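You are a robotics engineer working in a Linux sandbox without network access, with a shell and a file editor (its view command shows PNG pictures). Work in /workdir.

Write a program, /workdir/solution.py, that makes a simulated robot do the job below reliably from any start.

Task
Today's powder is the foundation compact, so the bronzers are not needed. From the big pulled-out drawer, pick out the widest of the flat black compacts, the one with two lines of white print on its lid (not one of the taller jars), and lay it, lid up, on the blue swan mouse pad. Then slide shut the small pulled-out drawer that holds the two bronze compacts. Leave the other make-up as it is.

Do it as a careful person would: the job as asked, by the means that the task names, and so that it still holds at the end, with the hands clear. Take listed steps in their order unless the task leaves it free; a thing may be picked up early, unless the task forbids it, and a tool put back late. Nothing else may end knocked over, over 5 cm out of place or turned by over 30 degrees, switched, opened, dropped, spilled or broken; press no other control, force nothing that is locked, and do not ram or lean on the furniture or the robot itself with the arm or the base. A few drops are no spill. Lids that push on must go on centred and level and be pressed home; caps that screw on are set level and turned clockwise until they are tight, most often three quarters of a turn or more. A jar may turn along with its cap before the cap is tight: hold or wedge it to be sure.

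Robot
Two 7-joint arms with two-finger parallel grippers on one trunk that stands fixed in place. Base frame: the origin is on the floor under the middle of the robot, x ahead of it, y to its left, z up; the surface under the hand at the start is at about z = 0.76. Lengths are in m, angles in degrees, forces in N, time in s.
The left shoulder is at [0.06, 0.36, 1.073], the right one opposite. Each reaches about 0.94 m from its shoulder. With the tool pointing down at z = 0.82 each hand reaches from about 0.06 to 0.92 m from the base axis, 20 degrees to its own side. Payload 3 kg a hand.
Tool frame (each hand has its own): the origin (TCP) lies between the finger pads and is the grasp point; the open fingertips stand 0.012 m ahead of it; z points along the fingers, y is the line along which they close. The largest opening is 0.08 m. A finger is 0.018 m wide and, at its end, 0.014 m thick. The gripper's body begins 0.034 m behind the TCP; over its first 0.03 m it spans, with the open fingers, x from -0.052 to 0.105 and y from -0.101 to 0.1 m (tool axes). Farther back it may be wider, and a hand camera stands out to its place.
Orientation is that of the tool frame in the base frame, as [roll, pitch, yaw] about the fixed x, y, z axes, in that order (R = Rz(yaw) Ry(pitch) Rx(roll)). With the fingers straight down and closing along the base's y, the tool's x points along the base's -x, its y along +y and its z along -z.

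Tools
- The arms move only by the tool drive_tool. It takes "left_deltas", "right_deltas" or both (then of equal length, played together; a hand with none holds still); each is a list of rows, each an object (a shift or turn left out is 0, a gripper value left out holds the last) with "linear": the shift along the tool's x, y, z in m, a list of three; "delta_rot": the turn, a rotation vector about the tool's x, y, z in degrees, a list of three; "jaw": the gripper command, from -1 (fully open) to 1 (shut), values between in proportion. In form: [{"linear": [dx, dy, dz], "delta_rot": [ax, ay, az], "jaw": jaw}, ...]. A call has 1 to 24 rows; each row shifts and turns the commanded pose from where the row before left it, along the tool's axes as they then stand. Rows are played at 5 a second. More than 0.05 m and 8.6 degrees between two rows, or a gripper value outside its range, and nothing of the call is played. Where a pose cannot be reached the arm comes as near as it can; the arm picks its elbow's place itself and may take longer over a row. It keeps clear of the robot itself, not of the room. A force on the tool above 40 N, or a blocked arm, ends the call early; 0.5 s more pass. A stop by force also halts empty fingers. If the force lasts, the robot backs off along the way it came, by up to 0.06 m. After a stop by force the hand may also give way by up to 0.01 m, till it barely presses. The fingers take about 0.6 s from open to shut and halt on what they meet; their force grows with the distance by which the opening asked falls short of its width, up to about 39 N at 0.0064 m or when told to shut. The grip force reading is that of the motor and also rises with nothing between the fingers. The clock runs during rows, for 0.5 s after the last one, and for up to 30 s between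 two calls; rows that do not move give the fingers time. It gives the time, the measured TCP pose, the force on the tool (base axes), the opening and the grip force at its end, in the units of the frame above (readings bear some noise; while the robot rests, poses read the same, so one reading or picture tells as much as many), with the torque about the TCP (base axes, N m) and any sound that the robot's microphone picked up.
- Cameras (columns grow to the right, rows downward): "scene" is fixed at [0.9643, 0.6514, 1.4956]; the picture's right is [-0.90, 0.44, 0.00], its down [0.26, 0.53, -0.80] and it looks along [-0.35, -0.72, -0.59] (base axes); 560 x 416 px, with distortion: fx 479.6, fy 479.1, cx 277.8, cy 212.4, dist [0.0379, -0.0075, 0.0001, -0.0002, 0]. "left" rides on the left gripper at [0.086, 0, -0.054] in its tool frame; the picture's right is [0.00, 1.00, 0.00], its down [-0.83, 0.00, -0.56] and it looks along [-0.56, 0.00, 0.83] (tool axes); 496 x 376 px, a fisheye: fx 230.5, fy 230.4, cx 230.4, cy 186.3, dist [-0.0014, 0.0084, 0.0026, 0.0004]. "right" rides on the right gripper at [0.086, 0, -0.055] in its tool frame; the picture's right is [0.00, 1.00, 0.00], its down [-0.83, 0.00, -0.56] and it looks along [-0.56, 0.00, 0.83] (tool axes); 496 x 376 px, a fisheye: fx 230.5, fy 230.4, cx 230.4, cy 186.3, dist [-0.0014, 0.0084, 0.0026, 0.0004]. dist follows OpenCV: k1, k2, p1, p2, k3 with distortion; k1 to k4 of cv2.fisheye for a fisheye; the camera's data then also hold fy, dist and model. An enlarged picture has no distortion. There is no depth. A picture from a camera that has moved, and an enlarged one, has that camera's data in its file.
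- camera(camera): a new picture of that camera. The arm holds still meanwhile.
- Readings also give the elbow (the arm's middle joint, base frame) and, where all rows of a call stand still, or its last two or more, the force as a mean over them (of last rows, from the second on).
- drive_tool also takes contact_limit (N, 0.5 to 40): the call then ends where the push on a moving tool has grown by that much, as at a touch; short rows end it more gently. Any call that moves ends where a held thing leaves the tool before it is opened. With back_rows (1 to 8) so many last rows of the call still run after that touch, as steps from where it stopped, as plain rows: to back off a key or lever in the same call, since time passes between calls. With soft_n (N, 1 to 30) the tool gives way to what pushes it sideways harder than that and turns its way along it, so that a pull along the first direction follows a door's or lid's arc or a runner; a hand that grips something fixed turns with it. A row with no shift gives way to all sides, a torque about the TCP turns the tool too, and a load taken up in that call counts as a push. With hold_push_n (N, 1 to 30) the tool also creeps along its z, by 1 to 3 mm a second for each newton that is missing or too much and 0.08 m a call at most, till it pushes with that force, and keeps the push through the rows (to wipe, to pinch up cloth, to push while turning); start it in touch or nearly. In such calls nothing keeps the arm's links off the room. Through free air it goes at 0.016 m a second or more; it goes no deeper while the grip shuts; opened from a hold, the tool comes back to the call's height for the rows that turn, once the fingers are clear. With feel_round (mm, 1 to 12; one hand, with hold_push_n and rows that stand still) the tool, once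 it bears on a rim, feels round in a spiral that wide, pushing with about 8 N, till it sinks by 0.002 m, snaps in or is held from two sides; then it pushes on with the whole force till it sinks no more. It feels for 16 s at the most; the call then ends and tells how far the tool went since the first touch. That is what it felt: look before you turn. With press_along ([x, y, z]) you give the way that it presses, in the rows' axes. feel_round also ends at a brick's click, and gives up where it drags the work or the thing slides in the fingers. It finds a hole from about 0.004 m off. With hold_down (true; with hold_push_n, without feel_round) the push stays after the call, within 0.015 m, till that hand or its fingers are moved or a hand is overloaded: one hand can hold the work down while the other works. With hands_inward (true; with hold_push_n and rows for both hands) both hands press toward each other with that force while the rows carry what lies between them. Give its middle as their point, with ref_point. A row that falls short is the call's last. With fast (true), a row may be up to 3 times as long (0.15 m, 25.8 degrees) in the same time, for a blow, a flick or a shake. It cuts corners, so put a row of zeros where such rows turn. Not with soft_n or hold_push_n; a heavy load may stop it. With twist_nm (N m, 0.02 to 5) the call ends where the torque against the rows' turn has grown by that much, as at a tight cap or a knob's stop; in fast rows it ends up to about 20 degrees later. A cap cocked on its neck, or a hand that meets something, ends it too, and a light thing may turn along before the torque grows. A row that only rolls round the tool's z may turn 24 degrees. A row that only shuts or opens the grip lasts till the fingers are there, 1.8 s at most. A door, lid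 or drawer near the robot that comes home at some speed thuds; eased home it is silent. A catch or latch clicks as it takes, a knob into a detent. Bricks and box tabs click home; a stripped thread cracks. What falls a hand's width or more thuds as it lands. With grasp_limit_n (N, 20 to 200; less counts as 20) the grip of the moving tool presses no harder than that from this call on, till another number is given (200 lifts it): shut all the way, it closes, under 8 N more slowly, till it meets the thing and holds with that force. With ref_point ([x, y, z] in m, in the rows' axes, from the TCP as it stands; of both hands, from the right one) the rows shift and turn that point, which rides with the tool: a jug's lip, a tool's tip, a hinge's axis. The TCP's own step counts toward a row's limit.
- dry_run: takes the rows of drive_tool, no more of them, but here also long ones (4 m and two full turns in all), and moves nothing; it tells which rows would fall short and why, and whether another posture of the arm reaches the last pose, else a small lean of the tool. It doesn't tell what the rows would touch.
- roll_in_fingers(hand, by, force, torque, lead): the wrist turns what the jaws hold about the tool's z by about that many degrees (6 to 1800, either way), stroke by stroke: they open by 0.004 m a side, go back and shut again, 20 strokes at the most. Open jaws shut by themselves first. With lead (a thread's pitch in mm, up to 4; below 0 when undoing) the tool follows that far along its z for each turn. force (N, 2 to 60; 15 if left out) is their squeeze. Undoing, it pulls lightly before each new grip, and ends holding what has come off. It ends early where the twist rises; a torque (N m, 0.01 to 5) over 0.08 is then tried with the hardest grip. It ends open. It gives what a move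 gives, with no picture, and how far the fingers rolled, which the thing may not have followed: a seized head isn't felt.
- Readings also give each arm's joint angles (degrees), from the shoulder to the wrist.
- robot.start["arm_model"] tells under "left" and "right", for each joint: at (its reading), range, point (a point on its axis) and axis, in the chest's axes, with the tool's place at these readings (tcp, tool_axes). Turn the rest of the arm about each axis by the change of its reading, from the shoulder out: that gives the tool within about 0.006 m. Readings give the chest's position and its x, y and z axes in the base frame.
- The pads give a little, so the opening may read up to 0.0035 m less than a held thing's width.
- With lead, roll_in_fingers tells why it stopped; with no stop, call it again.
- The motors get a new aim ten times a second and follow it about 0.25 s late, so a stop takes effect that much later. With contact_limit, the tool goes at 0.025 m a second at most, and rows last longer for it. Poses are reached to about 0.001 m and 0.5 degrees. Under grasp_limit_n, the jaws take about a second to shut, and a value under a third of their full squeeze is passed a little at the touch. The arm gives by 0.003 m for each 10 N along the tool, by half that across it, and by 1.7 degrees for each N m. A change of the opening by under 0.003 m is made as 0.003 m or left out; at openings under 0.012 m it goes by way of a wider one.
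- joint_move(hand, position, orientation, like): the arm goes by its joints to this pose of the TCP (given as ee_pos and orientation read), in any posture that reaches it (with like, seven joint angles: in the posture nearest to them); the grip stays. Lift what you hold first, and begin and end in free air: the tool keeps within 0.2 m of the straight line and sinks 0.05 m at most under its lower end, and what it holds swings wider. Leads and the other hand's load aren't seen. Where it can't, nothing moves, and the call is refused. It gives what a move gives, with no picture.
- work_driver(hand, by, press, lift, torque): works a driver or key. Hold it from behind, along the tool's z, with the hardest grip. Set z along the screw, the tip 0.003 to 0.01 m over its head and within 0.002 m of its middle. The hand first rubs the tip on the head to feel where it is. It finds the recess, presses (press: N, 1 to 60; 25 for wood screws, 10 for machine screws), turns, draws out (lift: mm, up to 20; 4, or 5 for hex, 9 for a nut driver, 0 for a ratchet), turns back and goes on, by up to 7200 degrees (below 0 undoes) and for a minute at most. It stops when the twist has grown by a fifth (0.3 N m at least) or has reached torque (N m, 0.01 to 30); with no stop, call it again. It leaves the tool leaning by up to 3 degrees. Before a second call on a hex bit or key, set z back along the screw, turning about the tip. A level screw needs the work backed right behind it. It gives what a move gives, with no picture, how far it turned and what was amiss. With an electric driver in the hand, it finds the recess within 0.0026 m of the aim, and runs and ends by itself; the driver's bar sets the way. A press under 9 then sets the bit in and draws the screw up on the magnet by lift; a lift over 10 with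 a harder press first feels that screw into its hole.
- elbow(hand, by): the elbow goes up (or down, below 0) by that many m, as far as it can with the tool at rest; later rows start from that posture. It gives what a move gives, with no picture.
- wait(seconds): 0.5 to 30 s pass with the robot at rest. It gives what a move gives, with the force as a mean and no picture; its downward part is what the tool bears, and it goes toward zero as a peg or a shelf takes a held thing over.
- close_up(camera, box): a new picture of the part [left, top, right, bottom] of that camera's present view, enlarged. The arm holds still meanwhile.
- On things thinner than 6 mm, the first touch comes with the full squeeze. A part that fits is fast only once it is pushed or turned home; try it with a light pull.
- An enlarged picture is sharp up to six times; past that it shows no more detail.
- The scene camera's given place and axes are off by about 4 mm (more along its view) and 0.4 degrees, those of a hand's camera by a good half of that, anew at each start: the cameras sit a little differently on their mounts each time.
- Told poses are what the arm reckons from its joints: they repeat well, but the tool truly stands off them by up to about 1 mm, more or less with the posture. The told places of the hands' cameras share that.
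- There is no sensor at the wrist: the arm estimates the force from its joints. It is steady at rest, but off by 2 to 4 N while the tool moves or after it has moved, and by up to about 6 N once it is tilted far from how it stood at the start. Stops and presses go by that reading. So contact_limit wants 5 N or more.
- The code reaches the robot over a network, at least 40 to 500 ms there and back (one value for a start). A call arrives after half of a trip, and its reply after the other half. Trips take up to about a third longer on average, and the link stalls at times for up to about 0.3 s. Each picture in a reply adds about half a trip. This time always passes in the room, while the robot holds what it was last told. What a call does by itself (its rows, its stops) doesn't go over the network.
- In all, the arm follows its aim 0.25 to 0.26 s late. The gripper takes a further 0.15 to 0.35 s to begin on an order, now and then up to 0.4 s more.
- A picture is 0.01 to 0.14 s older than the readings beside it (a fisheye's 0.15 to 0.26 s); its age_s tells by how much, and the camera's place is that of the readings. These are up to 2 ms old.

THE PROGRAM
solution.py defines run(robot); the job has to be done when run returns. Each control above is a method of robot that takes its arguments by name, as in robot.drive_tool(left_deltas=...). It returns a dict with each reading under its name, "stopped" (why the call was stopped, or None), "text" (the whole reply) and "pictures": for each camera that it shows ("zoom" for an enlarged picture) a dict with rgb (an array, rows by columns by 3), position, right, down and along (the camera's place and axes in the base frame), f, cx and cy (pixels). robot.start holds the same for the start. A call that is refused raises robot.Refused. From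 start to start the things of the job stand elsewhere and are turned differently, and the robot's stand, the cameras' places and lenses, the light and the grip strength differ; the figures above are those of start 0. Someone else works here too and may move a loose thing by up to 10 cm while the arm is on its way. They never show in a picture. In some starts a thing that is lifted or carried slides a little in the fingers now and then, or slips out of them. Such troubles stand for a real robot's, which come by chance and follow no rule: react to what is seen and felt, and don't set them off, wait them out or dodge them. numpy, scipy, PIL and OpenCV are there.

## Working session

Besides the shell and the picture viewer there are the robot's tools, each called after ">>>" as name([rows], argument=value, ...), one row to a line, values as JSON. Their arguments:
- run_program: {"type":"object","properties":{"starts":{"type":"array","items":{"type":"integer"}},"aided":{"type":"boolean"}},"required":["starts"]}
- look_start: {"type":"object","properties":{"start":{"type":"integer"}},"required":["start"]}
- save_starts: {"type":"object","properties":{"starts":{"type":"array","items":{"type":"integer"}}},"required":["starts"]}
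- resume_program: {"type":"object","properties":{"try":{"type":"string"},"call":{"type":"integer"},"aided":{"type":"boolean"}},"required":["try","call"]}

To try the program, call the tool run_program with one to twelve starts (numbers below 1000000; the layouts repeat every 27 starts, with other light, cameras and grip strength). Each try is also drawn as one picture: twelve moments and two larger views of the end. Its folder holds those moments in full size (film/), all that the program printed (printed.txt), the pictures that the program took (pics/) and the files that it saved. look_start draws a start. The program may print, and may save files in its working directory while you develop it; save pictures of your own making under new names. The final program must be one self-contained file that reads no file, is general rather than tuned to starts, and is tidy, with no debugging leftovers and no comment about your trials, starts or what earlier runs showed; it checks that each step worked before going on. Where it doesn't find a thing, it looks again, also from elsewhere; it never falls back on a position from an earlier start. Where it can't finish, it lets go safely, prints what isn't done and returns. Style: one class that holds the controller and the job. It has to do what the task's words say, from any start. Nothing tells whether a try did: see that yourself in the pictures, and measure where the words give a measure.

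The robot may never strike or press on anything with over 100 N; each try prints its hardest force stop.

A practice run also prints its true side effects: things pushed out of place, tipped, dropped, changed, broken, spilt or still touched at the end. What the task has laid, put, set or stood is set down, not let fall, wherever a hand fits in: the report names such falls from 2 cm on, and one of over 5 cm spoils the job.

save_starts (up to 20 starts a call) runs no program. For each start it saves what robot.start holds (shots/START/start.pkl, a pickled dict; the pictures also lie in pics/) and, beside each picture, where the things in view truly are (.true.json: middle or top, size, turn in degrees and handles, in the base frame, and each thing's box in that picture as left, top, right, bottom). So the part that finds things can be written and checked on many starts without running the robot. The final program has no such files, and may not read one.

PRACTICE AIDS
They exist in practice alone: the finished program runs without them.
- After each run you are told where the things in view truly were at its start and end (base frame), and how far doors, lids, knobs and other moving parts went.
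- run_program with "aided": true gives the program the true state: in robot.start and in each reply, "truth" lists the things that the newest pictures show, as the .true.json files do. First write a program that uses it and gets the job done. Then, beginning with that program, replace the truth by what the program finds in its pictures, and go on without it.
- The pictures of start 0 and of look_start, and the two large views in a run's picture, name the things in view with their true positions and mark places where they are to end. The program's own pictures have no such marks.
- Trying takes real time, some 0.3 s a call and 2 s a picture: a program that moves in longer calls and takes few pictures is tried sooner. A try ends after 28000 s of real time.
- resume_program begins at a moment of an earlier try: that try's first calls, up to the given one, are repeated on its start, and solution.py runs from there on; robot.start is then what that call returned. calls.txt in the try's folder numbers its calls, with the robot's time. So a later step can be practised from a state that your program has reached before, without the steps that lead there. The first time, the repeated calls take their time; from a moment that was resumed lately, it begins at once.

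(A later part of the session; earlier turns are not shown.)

View /workdir/look302.png

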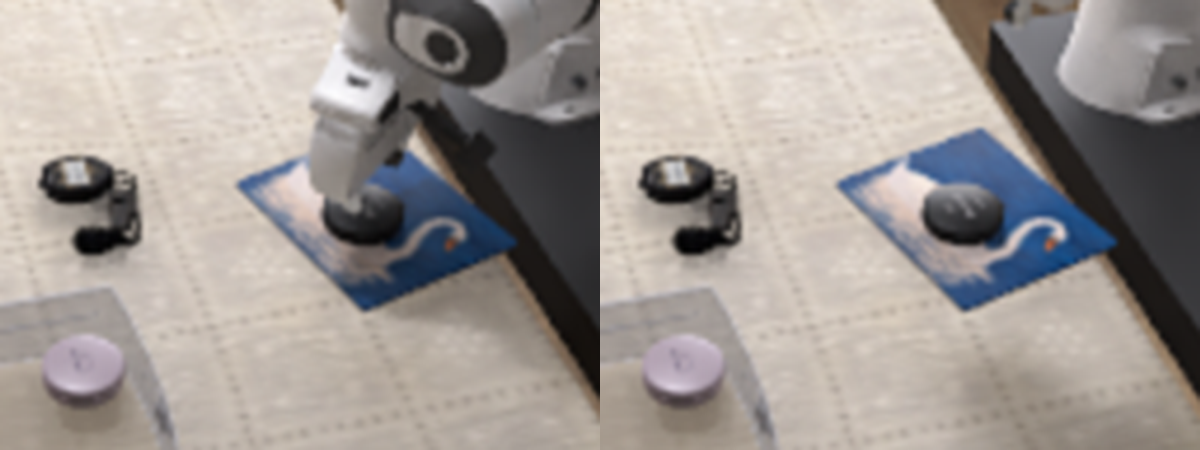

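>>> run_program(starts=[309,310,311,312,313,314,315,316,317], aided=false)

```text
start 309: the program ran to its end; ended at 176 s after 87 calls; force stops 0; side effects: none; picture: runs/039_start309/film.png
truly, at the start (base frame, m): large black compact middle [0.718, 0.025, 0.778], turned -88.0 degrees; swan mouse pad top [0.349, -0.006, 0.764], turned -93.0 degrees; upper narrow unit middle drawer middle [0.852, -0.206, 1.008], slid to 0.15 (shut 0.0, open 0.176); little peach compact lid middle [0.624, 0.097, 0.783], turned to -0.0 degrees (shut 0.0, open 115.0); little peach compact middle [0.625, 0.097, 0.776], turned -110.0 degrees; kabuki brush middle [0.713, 0.077, 0.801], turned -90.0 degrees; sunny bronzer compact lid middle [0.828, -0.177, 1.011], turned to -0.0 degrees (shut 0.0, open 115.0); sunny bronzer compact middle [0.828, -0.177, 1.001], turned -78.0 degrees; grey compact lid middle [0.749, 0.105, 0.786], turned to -0.0 degrees (shut 0.0, open 115.0); whistle middle [0.539, -0.266, 0.769], turned -100.0 degrees; stopwatch lanyard middle [0.533, -0.239, 0.763]; stopwatch lanyard middle [0.529, -0.302, 0.763]; stopwatch lanyard middle [0.524, -0.31, 0.762]; stopwatch lanyard middle [0.537, -0.243, 0.762]; grey compact middle [0.748, 0.105, 0.777], turned 60.0 degrees; large black compact lid middle [0.718, 0.025, 0.788], turned to -0.0 degrees (shut 0.0, open 115.0)
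truly, at the end (base frame, m): large black compact middle [0.353, -0.018, 0.77], turned -91.0 degrees; swan mouse pad top [0.349, -0.006, 0.764], turned -93.0 degrees; upper narrow unit middle drawer middle [1.005, -0.212, 1.008], slid to 0.0 (shut 0.0, open 0.176)
truly, parts that move: upper narrow unit middle drawer slides from 0 (shut) to 176 (open) mm: 150 at the start, -0 to 150 on the way, 0 at the end; little peach compact lid turns from 0 (shut) to 115 (open) degrees: -0 at the start, -0 to -0 on the way, -0 at the end; sunny bronzer compact lid turns from 0 (shut) to 115 (open) degrees: -0 at the start, -0 to -0 on the way, -0 at the end; grey compact lid turns from 0 (shut) to 115 (open) degrees: -0 at the start, -0 to -0 on the way, -0 at the end; large black compact lid turns from 0 (shut) to 115 (open) degrees: -0 at the start, -0 to -0 on the way, -0 at the end; stopwatch mode button slides from 0 (shut) to 2 (open) mm: -0 at the start, -0 to -0 on the way, -0 at the end; lilac compact lid turns from 0 (shut) to 115 (open) degrees: -0 at the start, -0 to -0 on the way, -0 at the end; large unit bottom drawer slides from 0 (shut) to 306 (open) mm: 301 at the start, 301 to 301 on the way, 301 at the end

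start 310: the program ran to its end; ended at 208 s after 115 calls; force stops 0; side effects: none; picture: runs/039_start310/film.png
truly, at the start (base frame, m): large black compact middle [0.818, 0.025, 0.778], turned -88.0 degrees; swan mouse pad top [0.408, -0.077, 0.764], turned -176.0 degrees; upper narrow unit middle drawer middle [0.952, -0.206, 1.008], slid to 0.15 (shut 0.0, open 0.176)
truly, at the end (base frame, m): large black compact middle [0.407, -0.08, 0.77], turned -89.0 degrees; swan mouse pad top [0.409, -0.078, 0.764], turned -176.0 degrees; upper narrow unit middle drawer middle [1.104, -0.212, 1.008], slid to 0.0 (shut 0.0, open 0.176)
truly, parts that move: upper narrow unit middle drawer slides from 0 (shut) to 176 (open) mm: 150 at the start, -0 to 150 on the way, 0 at the end; sunny bronzer compact lid turns from 0 (shut) to 115 (open) degrees: -0 at the start, -0 to -0 on the way, -0 at the end; little peach compact lid turns from 0 (shut) to 115 (open) degrees: -0 at the start, -0 to -0 on the way, -0 at the end; lilac compact lid turns from 0 (shut) to 115 (open) degrees: -0 at the start, -0 to -0 on the way, -0 at the end; large black compact lid turns from 0 (shut) to 115 (open) degrees: -0 at the start, -0 to -0 on the way, -0 at the end; large unit bottom drawer slides from 0 (shut) to 306 (open) mm: 301 at the start, 300.8 to 301.2 on the way, 301 at the end; grey compact lid turns from 0 (shut) to 115 (open) degrees: -0 at the start, -0 to -0 on the way, -0 at the end; small black compact lid turns from 0 (shut) to 115 (open) degrees: -0 at the start, -0 to -0 on the way, -0 at the end

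start 311: the program ran to its end; ended at 164 s after 100 calls; force stops 0; side effects: none; picture: runs/039_start311/film.png
truly, at the start (base frame, m): large black compact middle [0.768, 0.075, 0.778], turned -88.0 degrees; swan mouse pad top [0.433, -0.29, 0.764], turned 99.0 degrees; upper narrow unit middle drawer middle [0.902, -0.156, 1.008], slid to 0.15 (shut 0.0, open 0.176); sunny bronzer compact lid middle [0.878, -0.127, 1.011], turned to -0.0 degrees (shut 0.0, open 115.0); sunny bronzer compact middle [0.878, -0.127, 1.001], turned -78.0 degrees; lilac compact lid middle [0.674, -0.001, 0.788], turned to -0.0 degrees (shut 0.0, open 115.0); little peach compact lid middle [0.674, 0.147, 0.783], turned to -0.0 degrees (shut 0.0, open 115.0); swan mouse pad middle [0.433, -0.29, 0.762], turned 100.0 degrees; lilac compact middle [0.674, -0.001, 0.778], turned -50.0 degrees; little peach compact middle [0.675, 0.147, 0.776], turned -110.0 degrees; kabuki brush middle [0.762, 0.127, 0.801], turned -90.0 degrees
truly, at the end (base frame, m): large black compact middle [0.429, -0.29, 0.77], turned -88.0 degrees; swan mouse pad top [0.433, -0.29, 0.764], turned 99.0 degrees; upper narrow unit middle drawer middle [1.06, -0.162, 1.008], slid to 0.0 (shut 0.0, open 0.176)
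truly, parts that move: upper narrow unit middle drawer slides from 0 (shut) to 176 (open) mm: 150 at the start, -0 to 150 on the way, 0 at the end; sunny bronzer compact lid turns from 0 (shut) to 115 (open) degrees: -0 at the start, -0 to -0 on the way, -0 at the end; lilac compact lid turns from 0 (shut) to 115 (open) degrees: -0 at the start, -0 to -0 on the way, -0 at the end; little peach compact lid turns from 0 (shut) to 115 (open) degrees: -0 at the start, -0 to -0 on the way, -0 at the end; large black compact lid turns from 0 (shut) to 115 (open) degrees: -0 at the start, -0 to 0.1 on the way, -0 at the end; grey compact lid turns from 0 (shut) to 115 (open) degrees: -0 at the start, -0 to -0 on the way, -0 at the end; large unit bottom drawer slides from 0 (shut) to 306 (open) mm: 301 at the start, 300.9 to 301 on the way, 300.9 at the end; small black compact lid turns from 0 (shut) to 115 (open) degrees: -0 at the start, -0 to -0 on the way, -0 at the end

start 312: the program ran to its end; ended at 167 s after 89 calls; force stops 0; side effects: none; picture: runs/039_start312/film.png
truly, at the start (base frame, m): large black compact middle [0.718, 0.075, 0.778], turned -88.0 degrees; swan mouse pad top [0.333, -0.266, 0.764], turned 173.0 degrees; upper narrow unit middle drawer middle [0.852, -0.156, 1.008], slid to 0.15 (shut 0.0, open 0.176); sunny bronzer compact lid middle [0.828, -0.127, 1.011], turned to -0.0 degrees (shut 0.0, open 115.0); sunny bronzer compact middle [0.828, -0.127, 1.001], turned -78.0 degrees; amber bronzer compact lid middle [0.888, -0.185, 1.011], turned to -0.0 degrees (shut 0.0, open 115.0); amber bronzer compact middle [0.888, -0.185, 1.001], turned -78.0 degrees; lipstick middle [0.947, -0.197, 1.058], turned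 -75.0 degrees; stopwatch middle [0.572, -0.267, 0.769], turned -93.0 degrees; stopwatch lanyard middle [0.524, -0.26, 0.762]; stopwatch lanyard middle [0.529, -0.252, 0.763]; whistle middle [0.539, -0.215, 0.769], turned -100.0 degrees; nail polish cap middle [0.931, -0.382, 0.961], turned -73.0 degrees; nail polish cap middle [0.937, -0.343, 0.961], turned -67.0 degrees
truly, at the end (base frame, m): large black compact middle [0.328, -0.262, 0.77], turned -88.0 degrees; swan mouse pad top [0.333, -0.266, 0.764], turned 173.0 degrees; upper narrow unit middle drawer middle [1.007, -0.162, 1.008], slid to 0.0 (shut 0.0, open 0.176)
truly, parts that move: upper narrow unit middle drawer slides from 0 (shut) to 176 (open) mm: 150 at the start, -0 to 150 on the way, 0 at the end; sunny bronzer compact lid turns from 0 (shut) to 115 (open) degrees: -0 at the start, -0 to -0 on the way, -0 at the end; amber bronzer compact lid turns from 0 (shut) to 115 (open) degrees: -0 at the start, -0 to -0 on the way, -0 at the end; little peach compact lid turns from 0 (shut) to 115 (open) degrees: -0 at the start, -0 to -0 on the way, -0 at the end; lilac compact lid turns from 0 (shut) to 115 (open) degrees: -0 at the start, -0 to -0 on the way, -0 at the end; large black compact lid turns from 0 (shut) to 115 (open) degrees: -0 at the start, -0 to -0 on the way, 0 at the end; large unit bottom drawer slides from 0 (shut) to 306 (open) mm: 301 at the start, 301 to 301.1 on the way, 301.1 at the end; grey compact lid turns from 0 (shut) to 115 (open) degrees: -0 at the start, -0 to -0 on the way, -0 at the end

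start 313: the program ran to its end; ended at 145 s after 85 calls; force stops 0; side effects: none; picture: runs/039_start313/film.png
truly, at the start (base frame, m): large black compact middle [0.718, 0.225, 0.778], turned -88.0 degrees; swan mouse pad top [0.348, 0.123, 0.764], turned 159.0 degrees; upper narrow unit middle drawer middle [0.852, -0.006, 1.008], slid to 0.15 (shut 0.0, open 0.176); sunny bronzer compact lid middle [0.828, 0.023, 1.011], turned to -0.0 degrees (shut 0.0, open 115.0); sunny bronzer compact middle [0.828, 0.023, 1.001], turned -78.0 degrees; amber bronzer compact lid middle [0.888, -0.036, 1.011], turned to -0.0 degrees (shut 0.0, open 115.0); amber bronzer compact middle [0.888, -0.036, 1.001], turned -78.0 degrees; lipstick middle [0.947, -0.047, 1.058], turned -75.0 degrees; lipstick middle [0.954, 0.009, 1.058], turned -101.0 degrees; lipstick cap middle [0.963, -0.043, 1.058], turned -75.0 degrees; nail polish cap middle [0.937, -0.193, 0.961], turned -67.0 degrees; stopwatch middle [0.572, -0.117, 0.769], turned -94.0 degrees; nail polish cap middle [0.931, -0.232, 0.961], turned -73.0 degrees; little peach compact lid middle [0.624, 0.297, 0.783], turned to -0.0 degrees (shut 0.0, open 115.0); lipstick middle [0.95, 0.042, 1.058], turned -95.0 degrees; little peach compact middle [0.625, 0.297, 0.776], turned -110.0 degrees
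truly, at the end (base frame, m): large black compact middle [0.348, 0.126, 0.77], turned -88.0 degrees; swan mouse pad top [0.348, 0.123, 0.764], turned 159.0 degrees; upper narrow unit middle drawer middle [1.007, -0.013, 1.008], slid to 0.0 (shut 0.0, open 0.176)
truly, parts that move: upper narrow unit middle drawer slides from 0 (shut) to 176 (open) mm: 150 at the start, -0 to 150 on the way, 0 at the end; sunny bronzer compact lid turns from 0 (shut) to 115 (open) degrees: -0 at the start, -0 to -0 on the way, -0 at the end; amber bronzer compact lid turns from 0 (shut) to 115 (open) degrees: -0 at the start, -0 to -0 on the way, -0 at the end; little peach compact lid turns from 0 (shut) to 115 (open) degrees: -0 at the start, -0 to -0 on the way, -0 at the end; lilac compact lid turns from 0 (shut) to 115 (open) degrees: -0 at the start, -0 to -0 on the way, -0 at the end; large black compact lid turns from 0 (shut) to 115 (open) degrees: -0 at the start, -0 to -0 on the way, -0 at the end; large unit bottom drawer slides from 0 (shut) to 306 (open) mm: 301 at the start, 300.9 to 301 on the way, 300.9 at the end; grey compact lid turns from 0 (shut) to 115 (open) degrees: -0 at the start, -0 to -0 on the way, -0 at the end

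start 314: the program ran to its end; ended at 160 s after 87 calls; force stops 0; side effects: none; picture: runs/039_start314/film.png
truly, at the start (base frame, m): large black compact middle [0.768, 0.075, 0.778], turned -88.0 degrees; swan mouse pad top [0.422, 0.033, 0.764], turned 15.0 degrees; upper narrow unit middle drawer middle [0.902, -0.156, 1.008], slid to 0.15 (shut 0.0, open 0.176); sunny bronzer compact lid middle [0.878, -0.127, 1.011], turned to -0.0 degrees (shut 0.0, open 115.0); sunny bronzer compact middle [0.878, -0.127, 1.001], turned -78.0 degrees; amber bronzer compact lid middle [0.938, -0.186, 1.011], turned to -0.0 degrees (shut 0.0, open 115.0); amber bronzer compact middle [0.938, -0.186, 1.001], turned -78.0 degrees; whistle middle [0.589, -0.216, 0.769], turned -100.0 degrees; stopwatch middle [0.622, -0.267, 0.769], turned -94.0 degrees; stopwatch lanyard middle [0.574, -0.26, 0.762]; stopwatch lanyard middle [0.583, -0.189, 0.763]; knotted lanyard hank middle [0.618, -0.182, 0.767], turned -98.0 degrees; lipstick middle [0.997, -0.197, 1.058], turned -75.0 degrees
truly, at the end (base frame, m): large black compact middle [0.422, 0.035, 0.77], turned -89.0 degrees; swan mouse pad top [0.422, 0.033, 0.764], turned 15.0 degrees; upper narrow unit middle drawer middle [1.055, -0.162, 1.008], slid to 0.0 (shut 0.0, open 0.176)
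truly, parts that move: upper narrow unit middle drawer slides from 0 (shut) to 176 (open) mm: 150 at the start, -0 to 150 on the way, 0 at the end; sunny bronzer compact lid turns from 0 (shut) to 115 (open) degrees: -0 at the start, -0 to -0 on the way, -0 at the end; amber bronzer compact lid turns from 0 (shut) to 115 (open) degrees: -0 at the start, -0 to -0 on the way, -0 at the end; little peach compact lid turns from 0 (shut) to 115 (open) degrees: -0 at the start, -0 to -0 on the way, -0 at the end; lilac compact lid turns from 0 (shut) to 115 (open) degrees: -0 at the start, -0 to -0 on the way, -0 at the end; large black compact lid turns from 0 (shut) to 115 (open) degrees: -0 at the start, -0 to 0.2 on the way, -0 at the end; grey compact lid turns from 0 (shut) to 115 (open) degrees: -0 at the start, -0 to -0 on the way, -0 at the end; large unit bottom drawer slides from 0 (shut) to 306 (open) mm: 301 at the start, 300.9 to 301 on the way, 300.9 at the end

start 315: the program ran to its end; ended at 139 s after 87 calls; force stops 0; side effects: none; picture: runs/039_start315/film.png
truly, at the start (base frame, m): large black compact middle [0.718, 0.025, 0.778], turned -88.0 degrees; swan mouse pad top [0.314, 0.015, 0.764], turned -118.0 degrees; upper narrow unit middle drawer middle [0.852, -0.206, 1.008], slid to 0.15 (shut 0.0, open 0.176); sunny bronzer compact lid middle [0.828, -0.177, 1.011], turned to -0.0 degrees (shut 0.0, open 115.0); sunny bronzer compact middle [0.828, -0.177, 1.001], turned -78.0 degrees; amber bronzer compact lid middle [0.888, -0.236, 1.011], turned to -0.0 degrees (shut 0.0, open 115.0); amber bronzer compact middle [0.888, -0.236, 1.001], turned -78.0 degrees; little peach compact lid middle [0.624, 0.097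, 0.783], turned to -0.0 degrees (shut 0.0, open 115.0); whistle middle [0.539, -0.266, 0.769], turned -100.0 degrees; stopwatch lanyard middle [0.533, -0.239, 0.763]; knotted lanyard hank middle [0.568, -0.232, 0.767], turned -98.0 degrees; little peach compact middle [0.625, 0.097, 0.776], turned -110.0 degrees; stopwatch middle [0.572, -0.317, 0.769], turned -94.0 degrees; stopwatch lanyard middle [0.524, -0.31, 0.762]; kabuki brush middle [0.713, 0.077, 0.801], turned -90.0 degrees; lipstick middle [0.947, -0.247, 1.058], turned -75.0 degrees
truly, at the end (base frame, m): large black compact middle [0.313, 0.008, 0.77], turned -88.0 degrees; swan mouse pad top [0.314, 0.015, 0.764], turned -118.0 degrees; upper narrow unit middle drawer middle [1.006, -0.213, 1.008], slid to 0.0 (shut 0.0, open 0.176)
truly, parts that move: upper narrow unit middle drawer slides from 0 (shut) to 176 (open) mm: 150 at the start, -0 to 150 on the way, 0 at the end; sunny bronzer compact lid turns from 0 (shut) to 115 (open) degrees: -0 at the start, -0 to -0 on the way, -0 at the end; amber bronzer compact lid turns from 0 (shut) to 115 (open) degrees: -0 at the start, -0 to -0 on the way, -0 at the end; little peach compact lid turns from 0 (shut) to 115 (open) degrees: -0 at the start, -0 to -0 on the way, -0 at the end; lilac compact lid turns from 0 (shut) to 115 (open) degrees: -0 at the start, -0 to -0 on the way, -0 at the end; large black compact lid turns from 0 (shut) to 115 (open) degrees: -0 at the start, -0 to -0 on the way, -0 at the end; large unit bottom drawer slides from 0 (shut) to 306 (open) mm: 301 at the start, 301 to 301 on the way, 301 at the end; grey compact lid turns from 0 (shut) to 115 (open) degrees: -0 at the start, -0 to -0 on the way, -0 at the end

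start 316: the program ran to its end; ended at 165 s after 105 calls; force stops 0; side effects: none; picture: runs/039_start316/film.png
truly, at the start (base frame, m): large black compact middle [0.818, 0.025, 0.778], turned -88.0 degrees; swan mouse pad top [0.555, 0.005, 0.764], turned -79.0 degrees; upper narrow unit middle drawer middle [0.952, -0.206, 1.008], slid to 0.15 (shut 0.0, open 0.176); little peach compact lid middle [0.724, 0.097, 0.783], turned to -0.0 degrees (shut 0.0, open 115.0); little peach compact middle [0.725, 0.097, 0.776], turned -110.0 degrees; kabuki brush middle [0.813, 0.077, 0.801], turned -90.0 degrees
truly, at the end (base frame, m): large black compact middle [0.55, 0.004, 0.77], turned -87.0 degrees; swan mouse pad top [0.555, 0.005, 0.764], turned -79.0 degrees; upper narrow unit middle drawer middle [1.105, -0.212, 1.008], slid to 0.0 (shut 0.0, open 0.176)
truly, parts that move: upper narrow unit middle drawer slides from 0 (shut) to 176 (open) mm: 150 at the start, -0 to 150 on the way, 0 at the end; little peach compact lid turns from 0 (shut) to 115 (open) degrees: -0 at the start, -0 to -0 on the way, -0 at the end; sunny bronzer compact lid turns from 0 (shut) to 115 (open) degrees: -0 at the start, -0 to -0 on the way, -0 at the end; lilac compact lid turns from 0 (shut) to 115 (open) degrees: -0 at the start, -0 to -0 on the way, -0 at the end; large black compact lid turns from 0 (shut) to 115 (open) degrees: -0 at the start, -0 to -0 on the way, -0 at the end; large unit bottom drawer slides from 0 (shut) to 306 (open) mm: 301 at the start, 300.7 to 301.1 on the way, 301.1 at the end; grey compact lid turns from 0 (shut) to 115 (open) degrees: -0 at the start, -0 to -0 on the way, -0 at the end; small black compact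 lid turns from 0 (shut) to 115 (open) degrees: -0 at the start, -0 to -0 on the way, -0 at the end

start 317: the program ran to its end; ended at 138 s after 85 calls; force stops 0; side effects: none; picture: runs/039_start317/film.png
truly, at the start (base frame, m): large black compact middle [0.718, 0.125, 0.778], turned -88.0 degrees; swan mouse pad top [0.432, 0.089, 0.764], turned 21.0 degrees; upper narrow unit middle drawer middle [0.852, -0.106, 1.008], slid to 0.15 (shut 0.0, open 0.176); perfume roller cap middle [0.931, 0.068, 1.009], turned 96.0 degrees; sunny bronzer compact lid middle [0.828, -0.077, 1.011], turned to -0.0 degrees (shut 0.0, open 115.0); sunny bronzer compact middle [0.828, -0.077, 1.001], turned -78.0 degrees; perfume roller cap middle [0.937, 0.043, 1.009], turned 87.0 degrees; kabuki brush middle [0.712, 0.177, 0.801], turned -90.0 degrees; perfume roller middle [0.965, 0.071, 1.009], turned 96.0 degrees; foundation bottle middle [0.963, 0.208, 0.935], turned -92.0 degrees; little peach compact lid middle [0.624, 0.197, 0.783], turned to -0.0 degrees (shut 0.0, open 115.0); foundation bottle middle [0.971, 0.153, 0.935], turned -89.0 degrees; grey compact lid middle [0.749, 0.205, 0.786], turned to -0.0 degrees (shut 0.0, open 115.0); black powder jar lid middle [0.821, 0.194, 0.807], turned -62.0 degrees; amber bronzer compact lid middle [0.888, -0.135, 1.011], turned to -0.0 degrees (shut 0.0, open 115.0); large black compact lid middle [0.718, 0.125, 0.788], turned to -0.0 degrees (shut 0.0, open 115.0)
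truly, at the end (base frame, m): large black compact middle [0.432, 0.09, 0.77], turned -88.0 degrees; swan mouse pad top [0.432, 0.089, 0.764], turned 21.0 degrees; upper narrow unit middle drawer middle [1.003, -0.112, 1.008], slid to 0.0 (shut 0.0, open 0.176)
truly, parts that move: upper narrow unit middle drawer slides from 0 (shut) to 176 (open) mm: 150 at the start, -0 to 150 on the way, 0 at the end; sunny bronzer compact lid turns from 0 (shut) to 115 (open) degrees: -0 at the start, -0 to -0 on the way, -0 at the end; little peach compact lid turns from 0 (shut) to 115 (open) degrees: -0 at the start, -0 to -0 on the way, -0 at the end; grey compact lid turns from 0 (shut) to 115 (open) degrees: -0 at the start, -0 to -0 on the way, -0 at the end; amber bronzer compact lid turns from 0 (shut) to 115 (open) degrees: -0 at the start, -0 to -0 on the way, -0 at the end; large black compact lid turns from 0 (shut) to 115 (open) degrees: -0 at the start, -0 to -0 on the way, -0 at the end; lilac compact lid turns from 0 (shut) to 115 (open) degrees: -0 at the start, -0 to -0 on the way, -0 at the end; large unit bottom drawer slides from 0 (shut) to 306 (open) mm: 301 at the start, 301 to 301 on the way, 301 at the end
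```

```bash
cd /workdir && for s in 309 310 311 312 313 314 315 316 317; do echo -n "$s printed[$(cat runs/039_start$s/printed.txt)] "; awk '{c=$4; if(c=="drive_tool")c="d"; else if(c=="wait")c="w"; else if(c=="close_up")c="Z"; else if(c=="camera")c="C"; else if(c=="joint_move")c="J"; printf "%s",c} END{print ""}' runs/039_start$s/calls.txt; done; for s in 300 301 302 303 304 305 306 307 308; do echo -n "$s           "; awk '{c=$4; if(c=="drive_tool")c="d"; else if(c=="wait")c="w"; else if(c=="close_up")c="Z"; else if(c=="camera")c="C"; else if(c=="joint_move")c="J"; printf "%s",c} END{print ""}' runs/038_start$s/calls.txt; done
```

```text
309 printed[] dwZdwZddwCCCdddwZdwZdwZdwZddwZdwddddddwCCCdddddwZdwZdwZwCCCddJdwCdwCdwZdwZdddddddwZdwZd
310 printed[] dwZdwZddwCCCdddwZdwZdwZdwZddddddwZdwZdwZdddddddwZdwZdwZdwZdwddddddwCCCddddddJdwZdwZdwZwCCCdwCdwCdwZdwZdddddddwZdwZd
311 printed[] dwZdwZddwCCCdddwZdwZdwZdwZddwZdwdddddddwCCCdddddddJdwZdwZdwZwCCCdwCdwCdwZdwZdddddddwZdwZddddddwZdwZd
312 printed[] dwZdwZddwCCCdddwZdwZdwZdwZddwZdwdddddddwCCCdddddddJdwZdwZdwZwCCCdwCdwCdwZdwZdddddddwZdwZd
313 printed[] dwZdwZddwCCCddwZdwZdwZdwZdwZdwddddddwCCCdddddwZdwZdwZwCCCddJdwCdwCdwZdwZdddddddwZdwZd
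314 printed[] dwZdwZddwCCCdddwZdwZdwZdwZddwZdwddddddwCCCdddddwZdwZdwZwCCCddJdwCdwCdwZdwZdddddddwZdwZd
315 printed[] dwZdwZddwCCCdddwZdwZdwZdwZddwZdwddddddwCCCdddddwZdwZdwZwCCCddJdwCdwCdwZdwZdddddddwZdwZd
316 printed[] dwZdwZddwCCCdddwZdwZdwZdwZdddddddwZdwZdwZwCCCdwZdwddddddwCCCdddddwZdwZdwZwCCCddJdwCdwCdwZdwZdddddddwZdwZd
317 printed[] dwZdwZddwCCCddwZdwZdwZdwZdwZdwddddddwCCCdddddwZdwZdwZwCCCddJdwCdwCdwZdwZdddddddwZdwZd
300           dwZdwZddwCCCdddwZdwZdwZdwZddwZdwddddddwCCCddddddJdwZdwZdwZwCCCdwCdwCdwZdwZdddddddwZdwZd
301           dwZdwZddwCCCdddwZdwZdwZdwZddwZdwdddddddwCCCdddddddJdwZdwZdwZwCCCdwCdwCdwZdwZdddddddwZdwZd
302           dwZdwZddwCCCdddwZdwZdwZdwZddwZdwdddddddddddJdwZdwZdwZwCCCdwZdwdddddwCCCddddddwZdwZdwZwCCCdwCdwCdwZdwZdddddddwZdwZd
303           dwZdwZddwCCCddwZdwZdwZdwZdwZdwddddddwCCCdddddwZdwZdwZwCCCddJdwCdwCdwZdwZdddddddwZdwZd
304           dwZdwZddwCCCdddwZdwZdwZdwZddwZdwdddddddwCCCdddddddJdwZdwZdwZwCCCdwCdwCdwZdwZdddddddwZdwZd
305           dwZdwZddwCCCdddwZdwZdwZdwZddwZdwddddddwCCCddddddJdwZdwZdwZwCCCdwCdwCdwZdwZdddddddwZdwZd
306           dwZdwZddwCCCdddwZdwZdwZdwZddwZdwddddddwCCCddddddJdwZdwZdwZwCCCdwCdwCdwZdwZdddddddwZdwZd
307           dwZdwZddwCCCddwZdwZdwZdwZdwZdwddddddwCCCdddddwZdwZdwZwCCCddJdwCdwCdwZdwZdddddddwZdwZd
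308           dwZdwZddwCCCddwZdwZdwZdwZdwZdwddddddwCCCddddddJdwZdwZdwZwCCCdwCdwCdwZdwZdddddddwZdwZd
```

>>> run_program(starts=[318,319,320,321,322,323,324,325,326], aided=false)

```text
start 318: the program ran to its end; ended at 182 s after 87 calls; force stops 0; side effects: none; picture: runs/040_start318/film.png
truly, at the start (base frame, m): large black compact middle [0.768, 0.025, 0.778], turned -88.0 degrees; swan mouse pad top [0.376, -0.003, 0.764], turned 177.0 degrees; upper narrow unit middle drawer middle [0.902, -0.206, 1.008], slid to 0.15 (shut 0.0, open 0.176); sunny bronzer compact lid middle [0.878, -0.177, 1.011], turned to -0.0 degrees (shut 0.0, open 115.0); sunny bronzer compact middle [0.878, -0.177, 1.001], turned -78.0 degrees; amber bronzer compact lid middle [0.938, -0.235, 1.011], turned to -0.0 degrees (shut 0.0, open 115.0); amber bronzer compact middle [0.938, -0.235, 1.001], turned -78.0 degrees; lipstick middle [0.997, -0.247, 1.058], turned -75.0 degrees; little peach compact lid middle [0.674, 0.097, 0.783], turned to -0.0 degrees (shut 0.0, open 115.0); lipstick middle [1.004, -0.191, 1.058], turned -101.0 degrees; little peach compact middle [0.675, 0.097, 0.776], turned -110.0 degrees; kabuki brush middle [0.762, 0.077, 0.801], turned -90.0 degrees; lipstick middle [1.0, -0.158, 1.058], turned -95.0 degrees
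truly, at the end (base frame, m): large black compact middle [0.371, -0.006, 0.77], turned -88.0 degrees; swan mouse pad top [0.376, -0.003, 0.764], turned 177.0 degrees; upper narrow unit middle drawer middle [1.056, -0.212, 1.008], slid to 0.0 (shut 0.0, open 0.176)
truly, parts that move: upper narrow unit middle drawer slides from 0 (shut) to 176 (open) mm: 150 at the start, -0 to 150 on the way, 0 at the end; sunny bronzer compact lid turns from 0 (shut) to 115 (open) degrees: -0 at the start, -0 to -0 on the way, -0 at the end; amber bronzer compact lid turns from 0 (shut) to 115 (open) degrees: -0 at the start, -0 to -0 on the way, -0 at the end; little peach compact lid turns from 0 (shut) to 115 (open) degrees: -0 at the start, -0 to -0 on the way, -0 at the end; lilac compact lid turns from 0 (shut) to 115 (open) degrees: -0 at the start, -0 to -0 on the way, -0 at the end; large black compact lid turns from 0 (shut) to 115 (open) degrees: -0 at the start, -0 to -0 on the way, -0 at the end; grey compact lid turns from 0 (shut) to 115 (open) degrees: -0 at the start, -0 to -0 on the way, -0 at the end; large unit bottom drawer slides from 0 (shut) to 306 (open) mm: 301 at the start, 301 to 301.1 on the way, 301.1 at the end

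start 319: the program ran to its end; ended at 158 s after 85 calls; force stops 0; side effects: none; picture: runs/040_start319/film.png
truly, at the start (base frame, m): large black compact middle [0.718, 0.225, 0.778], turned -88.0 degrees; swan mouse pad top [0.396, 0.163, 0.764], turned -130.0 degrees; upper narrow unit middle drawer middle [0.852, -0.006, 1.008], slid to 0.15 (shut 0.0, open 0.176); sunny bronzer compact lid middle [0.828, 0.023, 1.011], turned to -0.0 degrees (shut 0.0, open 115.0); sunny bronzer compact middle [0.828, 0.023, 1.001], turned -78.0 degrees; amber bronzer compact lid middle [0.888, -0.036, 1.011], turned to -0.0 degrees (shut 0.0, open 115.0); stopwatch middle [0.572, -0.117, 0.769], turned -94.0 degrees; amber bronzer compact middle [0.888, -0.036, 1.001], turned -78.0 degrees; stopwatch lanyard middle [0.524, -0.11, 0.762]
truly, at the end (base frame, m): large black compact middle [0.397, 0.163, 0.77], turned -88.0 degrees; swan mouse pad top [0.396, 0.163, 0.764], turned -130.0 degrees; upper narrow unit middle drawer middle [1.002, -0.012, 1.008], slid to 0.0 (shut 0.0, open 0.176)
truly, parts that move: upper narrow unit middle drawer slides from 0 (shut) to 176 (open) mm: 150 at the start, -0 to 150 on the way, 0 at the end; sunny bronzer compact lid turns from 0 (shut) to 115 (open) degrees: -0 at the start, -0 to -0 on the way, -0 at the end; amber bronzer compact lid turns from 0 (shut) to 115 (open) degrees: -0 at the start, -0 to -0 on the way, -0 at the end; little peach compact lid turns from 0 (shut) to 115 (open) degrees: -0 at the start, -0 to -0 on the way, -0 at the end; lilac compact lid turns from 0 (shut) to 115 (open) degrees: -0 at the start, -0 to -0 on the way, -0 at the end; large black compact lid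 turns from 0 (shut) to 115 (open) degrees: -0 at the start, -0 to -0 on the way, -0 at the end; large unit bottom drawer slides from 0 (shut) to 306 (open) mm: 301 at the start, 301 to 301 on the way, 301 at the end; grey compact lid turns from 0 (shut) to 115 (open) degrees: -0 at the start, -0 to -0 on the way, -0 at the end

start 320: the program ran to its end; ended at 153 s after 89 calls; force stops 0; side effects: none; picture: runs/040_start320/film.png
truly, at the start (base frame, m): large black compact middle [0.718, 0.225, 0.778], turned -88.0 degrees; swan mouse pad top [0.46, 0.221, 0.764], turned -151.0 degrees; upper narrow unit middle drawer middle [0.852, -0.006, 1.008], slid to 0.15 (shut 0.0, open 0.176); sunny bronzer compact lid middle [0.828, 0.023, 1.011], turned to -0.0 degrees (shut 0.0, open 115.0); sunny bronzer compact middle [0.828, 0.023, 1.001], turned -78.0 degrees; amber bronzer compact lid middle [0.888, -0.035, 1.011], turned to -0.0 degrees (shut 0.0, open 115.0); amber bronzer compact middle [0.888, -0.035, 1.001], turned -78.0 degrees; lipstick middle [0.947, -0.047, 1.058], turned -75.0 degrees; nail polish cap middle [0.937, -0.193, 0.961], turned -67.0 degrees; nail polish cap middle [0.931, -0.232, 0.961], turned -73.0 degrees; little peach compact lid middle [0.624, 0.297, 0.783], turned to -0.0 degrees (shut 0.0, open 115.0); lipstick middle [0.954, 0.009, 1.058], turned -101.0 degrees; little peach compact middle [0.625, 0.297, 0.776], turned -110.0 degrees; lipstick middle [0.95, 0.042, 1.058], turned -95.0 degrees; nail polish cap middle [0.94, -0.293, 0.961], turned -101.0 degrees; kabuki brush middle [0.712, 0.277, 0.801], turned -90.0 degrees
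truly, at the end (base frame, m): large black compact middle [0.462, 0.223, 0.77], turned -88.0 degrees; swan mouse pad top [0.46, 0.221, 0.764], turned -151.0 degrees; upper narrow unit middle drawer middle [1.006, -0.012, 1.008], slid to 0.0 (shut 0.0, open 0.176)
truly, parts that move: upper narrow unit middle drawer slides from 0 (shut) to 176 (open) mm: 150 at the start, -0 to 150 on the way, 0 at the end; sunny bronzer compact lid turns from 0 (shut) to 115 (open) degrees: -0 at the start, -0 to -0 on the way, -0 at the end; amber bronzer compact lid turns from 0 (shut) to 115 (open) degrees: -0 at the start, -0 to -0 on the way, -0 at the end; little peach compact lid turns from 0 (shut) to 115 (open) degrees: -0 at the start, -0 to -0 on the way, -0 at the end; lilac compact lid turns from 0 (shut) to 115 (open) degrees: -0 at the start, -0 to -0 on the way, -0 at the end; large black compact lid turns from 0 (shut) to 115 (open) degrees: -0 at the start, -0 to -0 on the way, -0 at the end; large unit bottom drawer slides from 0 (shut) to 306 (open) mm: 301 at the start, 301 to 301 on the way, 301 at the end; grey compact lid turns from 0 (shut) to 115 (open) degrees: -0 at the start, -0 to -0 on the way, -0 at the end

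start 321: the program ran to its end; ended at 147 s after 85 calls; force stops 0; side effects: none; picture: runs/040_start321/film.png
truly, at the start (base frame, m): large black compact middle [0.718, 0.225, 0.778], turned -88.0 degrees; swan mouse pad top [0.337, 0.049, 0.764], turned 9.0 degrees; upper narrow unit middle drawer middle [0.852, -0.006, 1.008], slid to 0.15 (shut 0.0, open 0.176); sunny bronzer compact lid middle [0.828, 0.023, 1.011], turned to -0.0 degrees (shut 0.0, open 115.0); sunny bronzer compact middle [0.828, 0.023, 1.001], turned -78.0 degrees; amber bronzer compact lid middle [0.888, -0.036, 1.011], turned to -0.0 degrees (shut 0.0, open 115.0); amber bronzer compact middle [0.888, -0.036, 1.001], turned -78.0 degrees; lipstick middle [0.947, -0.047, 1.058], turned -75.0 degrees; lipstick cap middle [0.963, -0.043, 1.058], turned -75.0 degrees; nail polish cap middle [0.937, -0.193, 0.961], turned -67.0 degrees; nail polish cap middle [0.931, -0.232, 0.961], turned -73.0 degrees; lipstick middle [0.954, 0.009, 1.058], turned -101.0 degrees; lipstick middle [0.95, 0.042, 1.058], turned -95.0 degrees; nail polish bottle middle [0.937, -0.193, 0.944], turned -67.0 degrees; brush rinse bottle cap middle [0.918, -0.122, 0.913], turned -90.0 degrees; nail polish bottle middle [0.931, -0.232, 0.944], turned -73.0 degrees
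truly, at the end (base frame, m): large black compact middle [0.338, 0.049, 0.77], turned -88.0 degrees; swan mouse pad top [0.337, 0.049, 0.764], turned 9.0 degrees; upper narrow unit middle drawer middle [1.005, -0.012, 1.008], slid to 0.0 (shut 0.0, open 0.176)
truly, parts that move: upper narrow unit middle drawer slides from 0 (shut) to 176 (open) mm: 150 at the start, -0 to 150 on the way, 0 at the end; sunny bronzer compact lid turns from 0 (shut) to 115 (open) degrees: -0 at the start, -0 to -0 on the way, -0 at the end; amber bronzer compact lid turns from 0 (shut) to 115 (open) degrees: -0 at the start, -0 to -0 on the way, -0 at the end; lilac compact lid turns from 0 (shut) to 115 (open) degrees: -0 at the start, -0 to -0 on the way, -0 at the end; little peach compact lid turns from 0 (shut) to 115 (open) degrees: -0 at the start, -0 to -0 on the way, -0 at the end; large black compact lid turns from 0 (shut) to 115 (open) degrees: -0 at the start, -0 to -0 on the way, -0 at the end; large unit bottom drawer slides from 0 (shut) to 306 (open) mm: 301 at the start, 301 to 301 on the way, 301 at the end; grey compact lid turns from 0 (shut) to 115 (open) degrees: -0 at the start, -0 to -0 on the way, -0 at the end

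start 322: the program ran to its end; ended at 138 s after 87 calls; force stops 0; side effects: none; picture: runs/040_start322/film.png
truly, at the start (base frame, m): large black compact middle [0.768, 0.025, 0.778], turned -88.0 degrees; swan mouse pad top [0.407, -0.238, 0.764], turned 1.0 degrees; upper narrow unit middle drawer middle [0.902, -0.206, 1.008], slid to 0.15 (shut 0.0, open 0.176); little peach compact lid middle [0.674, 0.097, 0.783], turned to -0.0 degrees (shut 0.0, open 115.0); little peach compact middle [0.675, 0.097, 0.776], turned -110.0 degrees; kabuki brush middle [0.762, 0.077, 0.801], turned -90.0 degrees; lilac compact lid middle [0.674, -0.051, 0.788], turned to -0.0 degrees (shut 0.0, open 115.0); large black compact lid middle [0.768, 0.025, 0.788], turned to -0.0 degrees (shut 0.0, open 115.0); sunny bronzer compact lid middle [0.878, -0.177, 1.011], turned to -0.0 degrees (shut 0.0, open 115.0); lilac compact middle [0.674, -0.051, 0.778], turned -50.0 degrees; sunny bronzer compact middle [0.878, -0.177, 1.001], turned -78.0 degrees; grey compact lid middle [0.799, 0.105, 0.786], turned to -0.0 degrees (shut 0.0, open 115.0); perfume roller cap middle [0.981, -0.032, 1.009], turned 96.0 degrees; large unit bottom drawer middle [0.804, 0.03, 0.789], slid to 0.301 (shut 0.0, open 0.306)
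truly, at the end (base frame, m): large black compact middle [0.406, -0.235, 0.77], turned -88.0 degrees; swan mouse pad top [0.407, -0.238, 0.764], turned 1.0 degrees; upper narrow unit middle drawer middle [1.055, -0.212, 1.008], slid to 0.0 (shut 0.0, open 0.176)
truly, parts that move: upper narrow unit middle drawer slides from 0 (shut) to 176 (open) mm: 150 at the start, -0 to 150 on the way, 0 at the end; little peach compact lid turns from 0 (shut) to 115 (open) degrees: -0 at the start, -0 to -0 on the way, -0 at the end; lilac compact lid turns from 0 (shut) to 115 (open) degrees: -0 at the start, -0 to -0 on the way, -0 at the end; large black compact lid turns from 0 (shut) to 115 (open) degrees: -0 at the start, -0 to -0 on the way, -0 at the end; sunny bronzer compact lid turns from 0 (shut) to 115 (open) degrees: -0 at the start, -0 to -0 on the way, -0 at the end; grey compact lid turns from 0 (shut) to 115 (open) degrees: -0 at the start, -0 to -0 on the way, -0 at the end; large unit bottom drawer slides from 0 (shut) to 306 (open) mm: 301 at the start, 301 to 301 on the way, 301 at the end; small black compact lid turns from 0 (shut) to 115 (open) degrees: -0 at the start, -0 to -0 on the way, -0 at the end

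start 323: the program ran to its end; ended at 145 s after 87 calls; force stops 0; side effects: none; picture: runs/040_start323/film.png
truly, at the start (base frame, m): large black compact middle [0.718, 0.025, 0.778], turned -88.0 degrees; swan mouse pad top [0.367, -0.012, 0.764], turned 121.0 degrees; upper narrow unit middle drawer middle [0.852, -0.206, 1.008], slid to 0.15 (shut 0.0, open 0.176); sunny bronzer compact lid middle [0.828, -0.177, 1.011], turned to -0.0 degrees (shut 0.0, open 115.0); sunny bronzer compact middle [0.828, -0.177, 1.001], turned -78.0 degrees; amber bronzer compact lid middle [0.888, -0.235, 1.011], turned to -0.0 degrees (shut 0.0, open 115.0); amber bronzer compact middle [0.888, -0.235, 1.001], turned -78.0 degrees; lipstick middle [0.947, -0.247, 1.058], turned -75.0 degrees; lipstick middle [0.954, -0.191, 1.058], turned -101.0 degrees; lipstick cap middle [0.963, -0.243, 1.058], turned -75.0 degrees; lipstick middle [0.95, -0.158, 1.058], turned -95.0 degrees; perfume roller cap middle [0.931, -0.032, 1.009], turned 96.0 degrees; kabuki brush middle [0.712, 0.077, 0.801], turned -90.0 degrees; lipstick cap middle [0.971, -0.195, 1.058], turned -101.0 degrees; perfume roller cap middle [0.937, -0.057, 1.009], turned 87.0 degrees; nail polish cap middle [0.937, -0.393, 0.961], turned -67.0 degrees
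truly, at the end (base frame, m): large black compact middle [0.373, -0.012, 0.77], turned -90.0 degrees; swan mouse pad top [0.367, -0.012, 0.764], turned 121.0 degrees; upper narrow unit middle drawer middle [1.004, -0.212, 1.008], slid to 0.0 (shut 0.0, open 0.176)
truly, parts that move: upper narrow unit middle drawer slides from 0 (shut) to 176 (open) mm: 150 at the start, -0 to 150 on the way, 0 at the end; sunny bronzer compact lid turns from 0 (shut) to 115 (open) degrees: -0 at the start, -0 to -0 on the way, -0 at the end; amber bronzer compact lid turns from 0 (shut) to 115 (open) degrees: -0 at the start, -0 to -0 on the way, -0 at the end; upper narrow unit top drawer slides from 0 (shut) to 176 (open) mm: 0 at the start, 0 to 0 on the way, 0 at the end; little peach compact lid turns from 0 (shut) to 115 (open) degrees: -0 at the start, -0 to -0 on the way, -0 at the end; large black compact lid turns from 0 (shut) to 115 (open) degrees: -0 at the start, -0 to -0 on the way, -0 at the end; lilac compact lid turns from 0 (shut) to 115 (open) degrees: -0 at the start, -0 to -0 on the way, -0 at the end; large unit bottom drawer slides from 0 (shut) to 306 (open) mm: 301 at the start, 301 to 301 on the way, 301 at the end

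start 324: the program ran to its end; ended at 167 s after 85 calls; force stops 0; side effects: none; picture: runs/040_start324/film.png
truly, at the start (base frame, m): large black compact middle [0.768, 0.175, 0.778], turned -88.0 degrees; swan mouse pad top [0.372, 0.002, 0.764], turned -178.0 degrees; upper narrow unit middle drawer middle [0.902, -0.056, 1.008], slid to 0.15 (shut 0.0, open 0.176); little peach compact lid middle [0.674, 0.247, 0.783], turned to -0.0 degrees (shut 0.0, open 115.0); sunny bronzer compact lid middle [0.878, -0.027, 1.011], turned to -0.0 degrees (shut 0.0, open 115.0); little peach compact middle [0.675, 0.247, 0.776], turned -110.0 degrees; kabuki brush middle [0.762, 0.227, 0.801], turned -90.0 degrees; sunny bronzer compact middle [0.878, -0.027, 1.001], turned -78.0 degrees; lilac compact lid middle [0.674, 0.099, 0.788], turned to -0.0 degrees (shut 0.0, open 115.0); lilac compact middle [0.674, 0.099, 0.778], turned -50.0 degrees; stopwatch middle [0.622, -0.167, 0.769], turned -93.0 degrees
truly, at the end (base frame, m): large black compact middle [0.372, -0.001, 0.77], turned -88.0 degrees; swan mouse pad top [0.372, 0.002, 0.764], turned -178.0 degrees; upper narrow unit middle drawer middle [1.054, -0.062, 1.008], slid to 0.0 (shut 0.0, open 0.176)
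truly, parts that move: upper narrow unit middle drawer slides from 0 (shut) to 176 (open) mm: 150 at the start, -0 to 150 on the way, 0 at the end; little peach compact lid turns from 0 (shut) to 115 (open) degrees: -0 at the start, -0 to -0 on the way, -0 at the end; sunny bronzer compact lid turns from 0 (shut) to 115 (open) degrees: -0 at the start, -0 to -0 on the way, -0 at the end; lilac compact lid turns from 0 (shut) to 115 (open) degrees: -0 at the start, -0 to -0 on the way, -0 at the end; large black compact lid turns from 0 (shut) to 115 (open) degrees: -0 at the start, -0 to -0 on the way, 0 at the end; large unit bottom drawer slides from 0 (shut) to 306 (open) mm: 301 at the start, 300.9 to 301 on the way, 300.9 at the end; grey compact lid turns from 0 (shut) to 115 (open) degrees: -0 at the start, -0 to -0 on the way, -0 at the end; amber bronzer compact lid turns from 0 (shut) to 115 (open) degrees: -0 at the start, -0 to -0 on the way, -0 at the end

start 325: the program ran to its end; ended at 149 s after 85 calls; force stops 0; side effects: none; picture: runs/040_start325/film.png
truly, at the start (base frame, m): large black compact middle [0.718, 0.225, 0.778], turned -88.0 degrees; swan mouse pad top [0.366, 0.052, 0.764], turned -122.0 degrees; upper narrow unit middle drawer middle [0.852, -0.006, 1.008], slid to 0.15 (shut 0.0, open 0.176); sunny bronzer compact lid middle [0.828, 0.023, 1.011], turned to -0.0 degrees (shut 0.0, open 115.0); sunny bronzer compact middle [0.828, 0.023, 1.001], turned -78.0 degrees; stopwatch middle [0.572, -0.117, 0.769], turned -93.0 degrees; amber bronzer compact lid middle [0.888, -0.035, 1.011], turned to -0.0 degrees (shut 0.0, open 115.0); amber bronzer compact middle [0.888, -0.035, 1.001], turned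 -78.0 degrees; stopwatch lanyard middle [0.524, -0.11, 0.762]; stopwatch lanyard middle [0.529, -0.102, 0.763]; whistle middle [0.539, -0.065, 0.769], turned -100.0 degrees; stopwatch lanyard middle [0.537, -0.043, 0.762]; stopwatch lanyard middle [0.533, -0.039, 0.763]; knotted lanyard hank middle [0.568, -0.032, 0.767], turned -98.0 degrees; lipstick middle [0.947, -0.047, 1.058], turned -75.0 degrees; nail polish cap middle [0.931, -0.232, 0.961], turned -73.0 degrees
truly, at the end (base frame, m): large black compact middle [0.366, 0.05, 0.77], turned -91.0 degrees; swan mouse pad top [0.366, 0.052, 0.764], turned -122.0 degrees; upper narrow unit middle drawer middle [1.005, -0.012, 1.008], slid to 0.0 (shut 0.0, open 0.176)
truly, parts that move: upper narrow unit middle drawer slides from 0 (shut) to 176 (open) mm: 150 at the start, -0 to 150 on the way, 0 at the end; sunny bronzer compact lid turns from 0 (shut) to 115 (open) degrees: -0 at the start, -0 to -0 on the way, -0 at the end; amber bronzer compact lid turns from 0 (shut) to 115 (open) degrees: -0 at the start, -0 to -0 on the way, -0 at the end; lilac compact lid turns from 0 (shut) to 115 (open) degrees: -0 at the start, -0 to -0 on the way, -0 at the end; little peach compact lid turns from 0 (shut) to 115 (open) degrees: -0 at the start, -0 to -0 on the way, -0 at the end; large black compact lid turns from 0 (shut) to 115 (open) degrees: -0 at the start, -0 to 0.1 on the way, -0 at the end; large unit bottom drawer slides from 0 (shut) to 306 (open) mm: 301 at the start, 301 to 301.1 on the way, 301.1 at the end; grey compact lid turns from 0 (shut) to 115 (open) degrees: -0 at the start, -0 to -0 on the way, -0 at the end

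start 326: the program ran to its end; ended at 224 s after 107 calls; force stops 0; side effects: none; picture: runs/040_start326/film.png
truly, at the start (base frame, m): large black compact middle [0.718, 0.225, 0.778], turned -88.0 degrees; swan mouse pad top [0.326, -0.14, 0.764], turned 46.0 degrees; upper narrow unit middle drawer middle [0.852, -0.006, 1.008], slid to 0.15 (shut 0.0, open 0.176); nail polish cap middle [0.931, -0.232, 0.961], turned -73.0 degrees; nail polish cap middle [0.937, -0.193, 0.961], turned -67.0 degrees; amber bronzer compact lid middle [0.888, -0.035, 1.011], turned to -0.0 degrees (shut 0.0, open 115.0); sunny bronzer compact lid middle [0.828, 0.023, 1.011], turned to -0.0 degrees (shut 0.0, open 115.0); nail polish cap middle [0.94, -0.293, 0.961], turned -101.0 degrees; nail polish cap middle [0.932, -0.341, 0.961], turned -65.0 degrees; amber bronzer compact middle [0.888, -0.035, 1.001], turned -78.0 degrees; sunny bronzer compact middle [0.828, 0.023, 1.001], turned -78.0 degrees; perfume roller cap middle [0.931, 0.168, 1.009], turned 96.0 degrees; lipstick middle [0.947, -0.047, 1.058], turned -75.0 degrees; nail polish bottle middle [0.931, -0.232, 0.944], turned -73.0 degrees; perfume roller cap middle [0.937, 0.143, 1.009], turned 87.0 degrees; nail polish bottle middle [0.937, -0.193, 0.944], turned -67.0 degrees
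truly, at the end (base frame, m): large black compact middle [0.316, -0.146, 0.77], turned -91.0 degrees; swan mouse pad top [0.326, -0.14, 0.764], turned 46.0 degrees; upper narrow unit middle drawer middle [1.005, -0.012, 1.008], slid to 0.0 (shut 0.0, open 0.176)
truly, parts that move: upper narrow unit middle drawer slides from 0 (shut) to 176 (open) mm: 150 at the start, -0 to 150 on the way, 0 at the end; amber bronzer compact lid turns from 0 (shut) to 115 (open) degrees: -0 at the start, -0 to -0 on the way, -0 at the end; sunny bronzer compact lid turns from 0 (shut) to 115 (open) degrees: -0 at the start, -0 to -0 on the way, -0 at the end; lilac compact lid turns from 0 (shut) to 115 (open) degrees: -0 at the start, -0 to -0 on the way, -0 at the end; little peach compact lid turns from 0 (shut) to 115 (open) degrees: -0 at the start, -0 to -0 on the way, -0 at the end; large black compact lid turns from 0 (shut) to 115 (open) degrees: -0 at the start, -0 to 0.1 on the way, -0 at the end; large unit bottom drawer slides from 0 (shut) to 306 (open) mm: 301 at the start, 300.8 to 301 on the way, 300.9 at the end; grey compact lid turns from 0 (shut) to 115 (open) degrees: -0 at the start, -0 to -0 on the way, -0 at the end
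```

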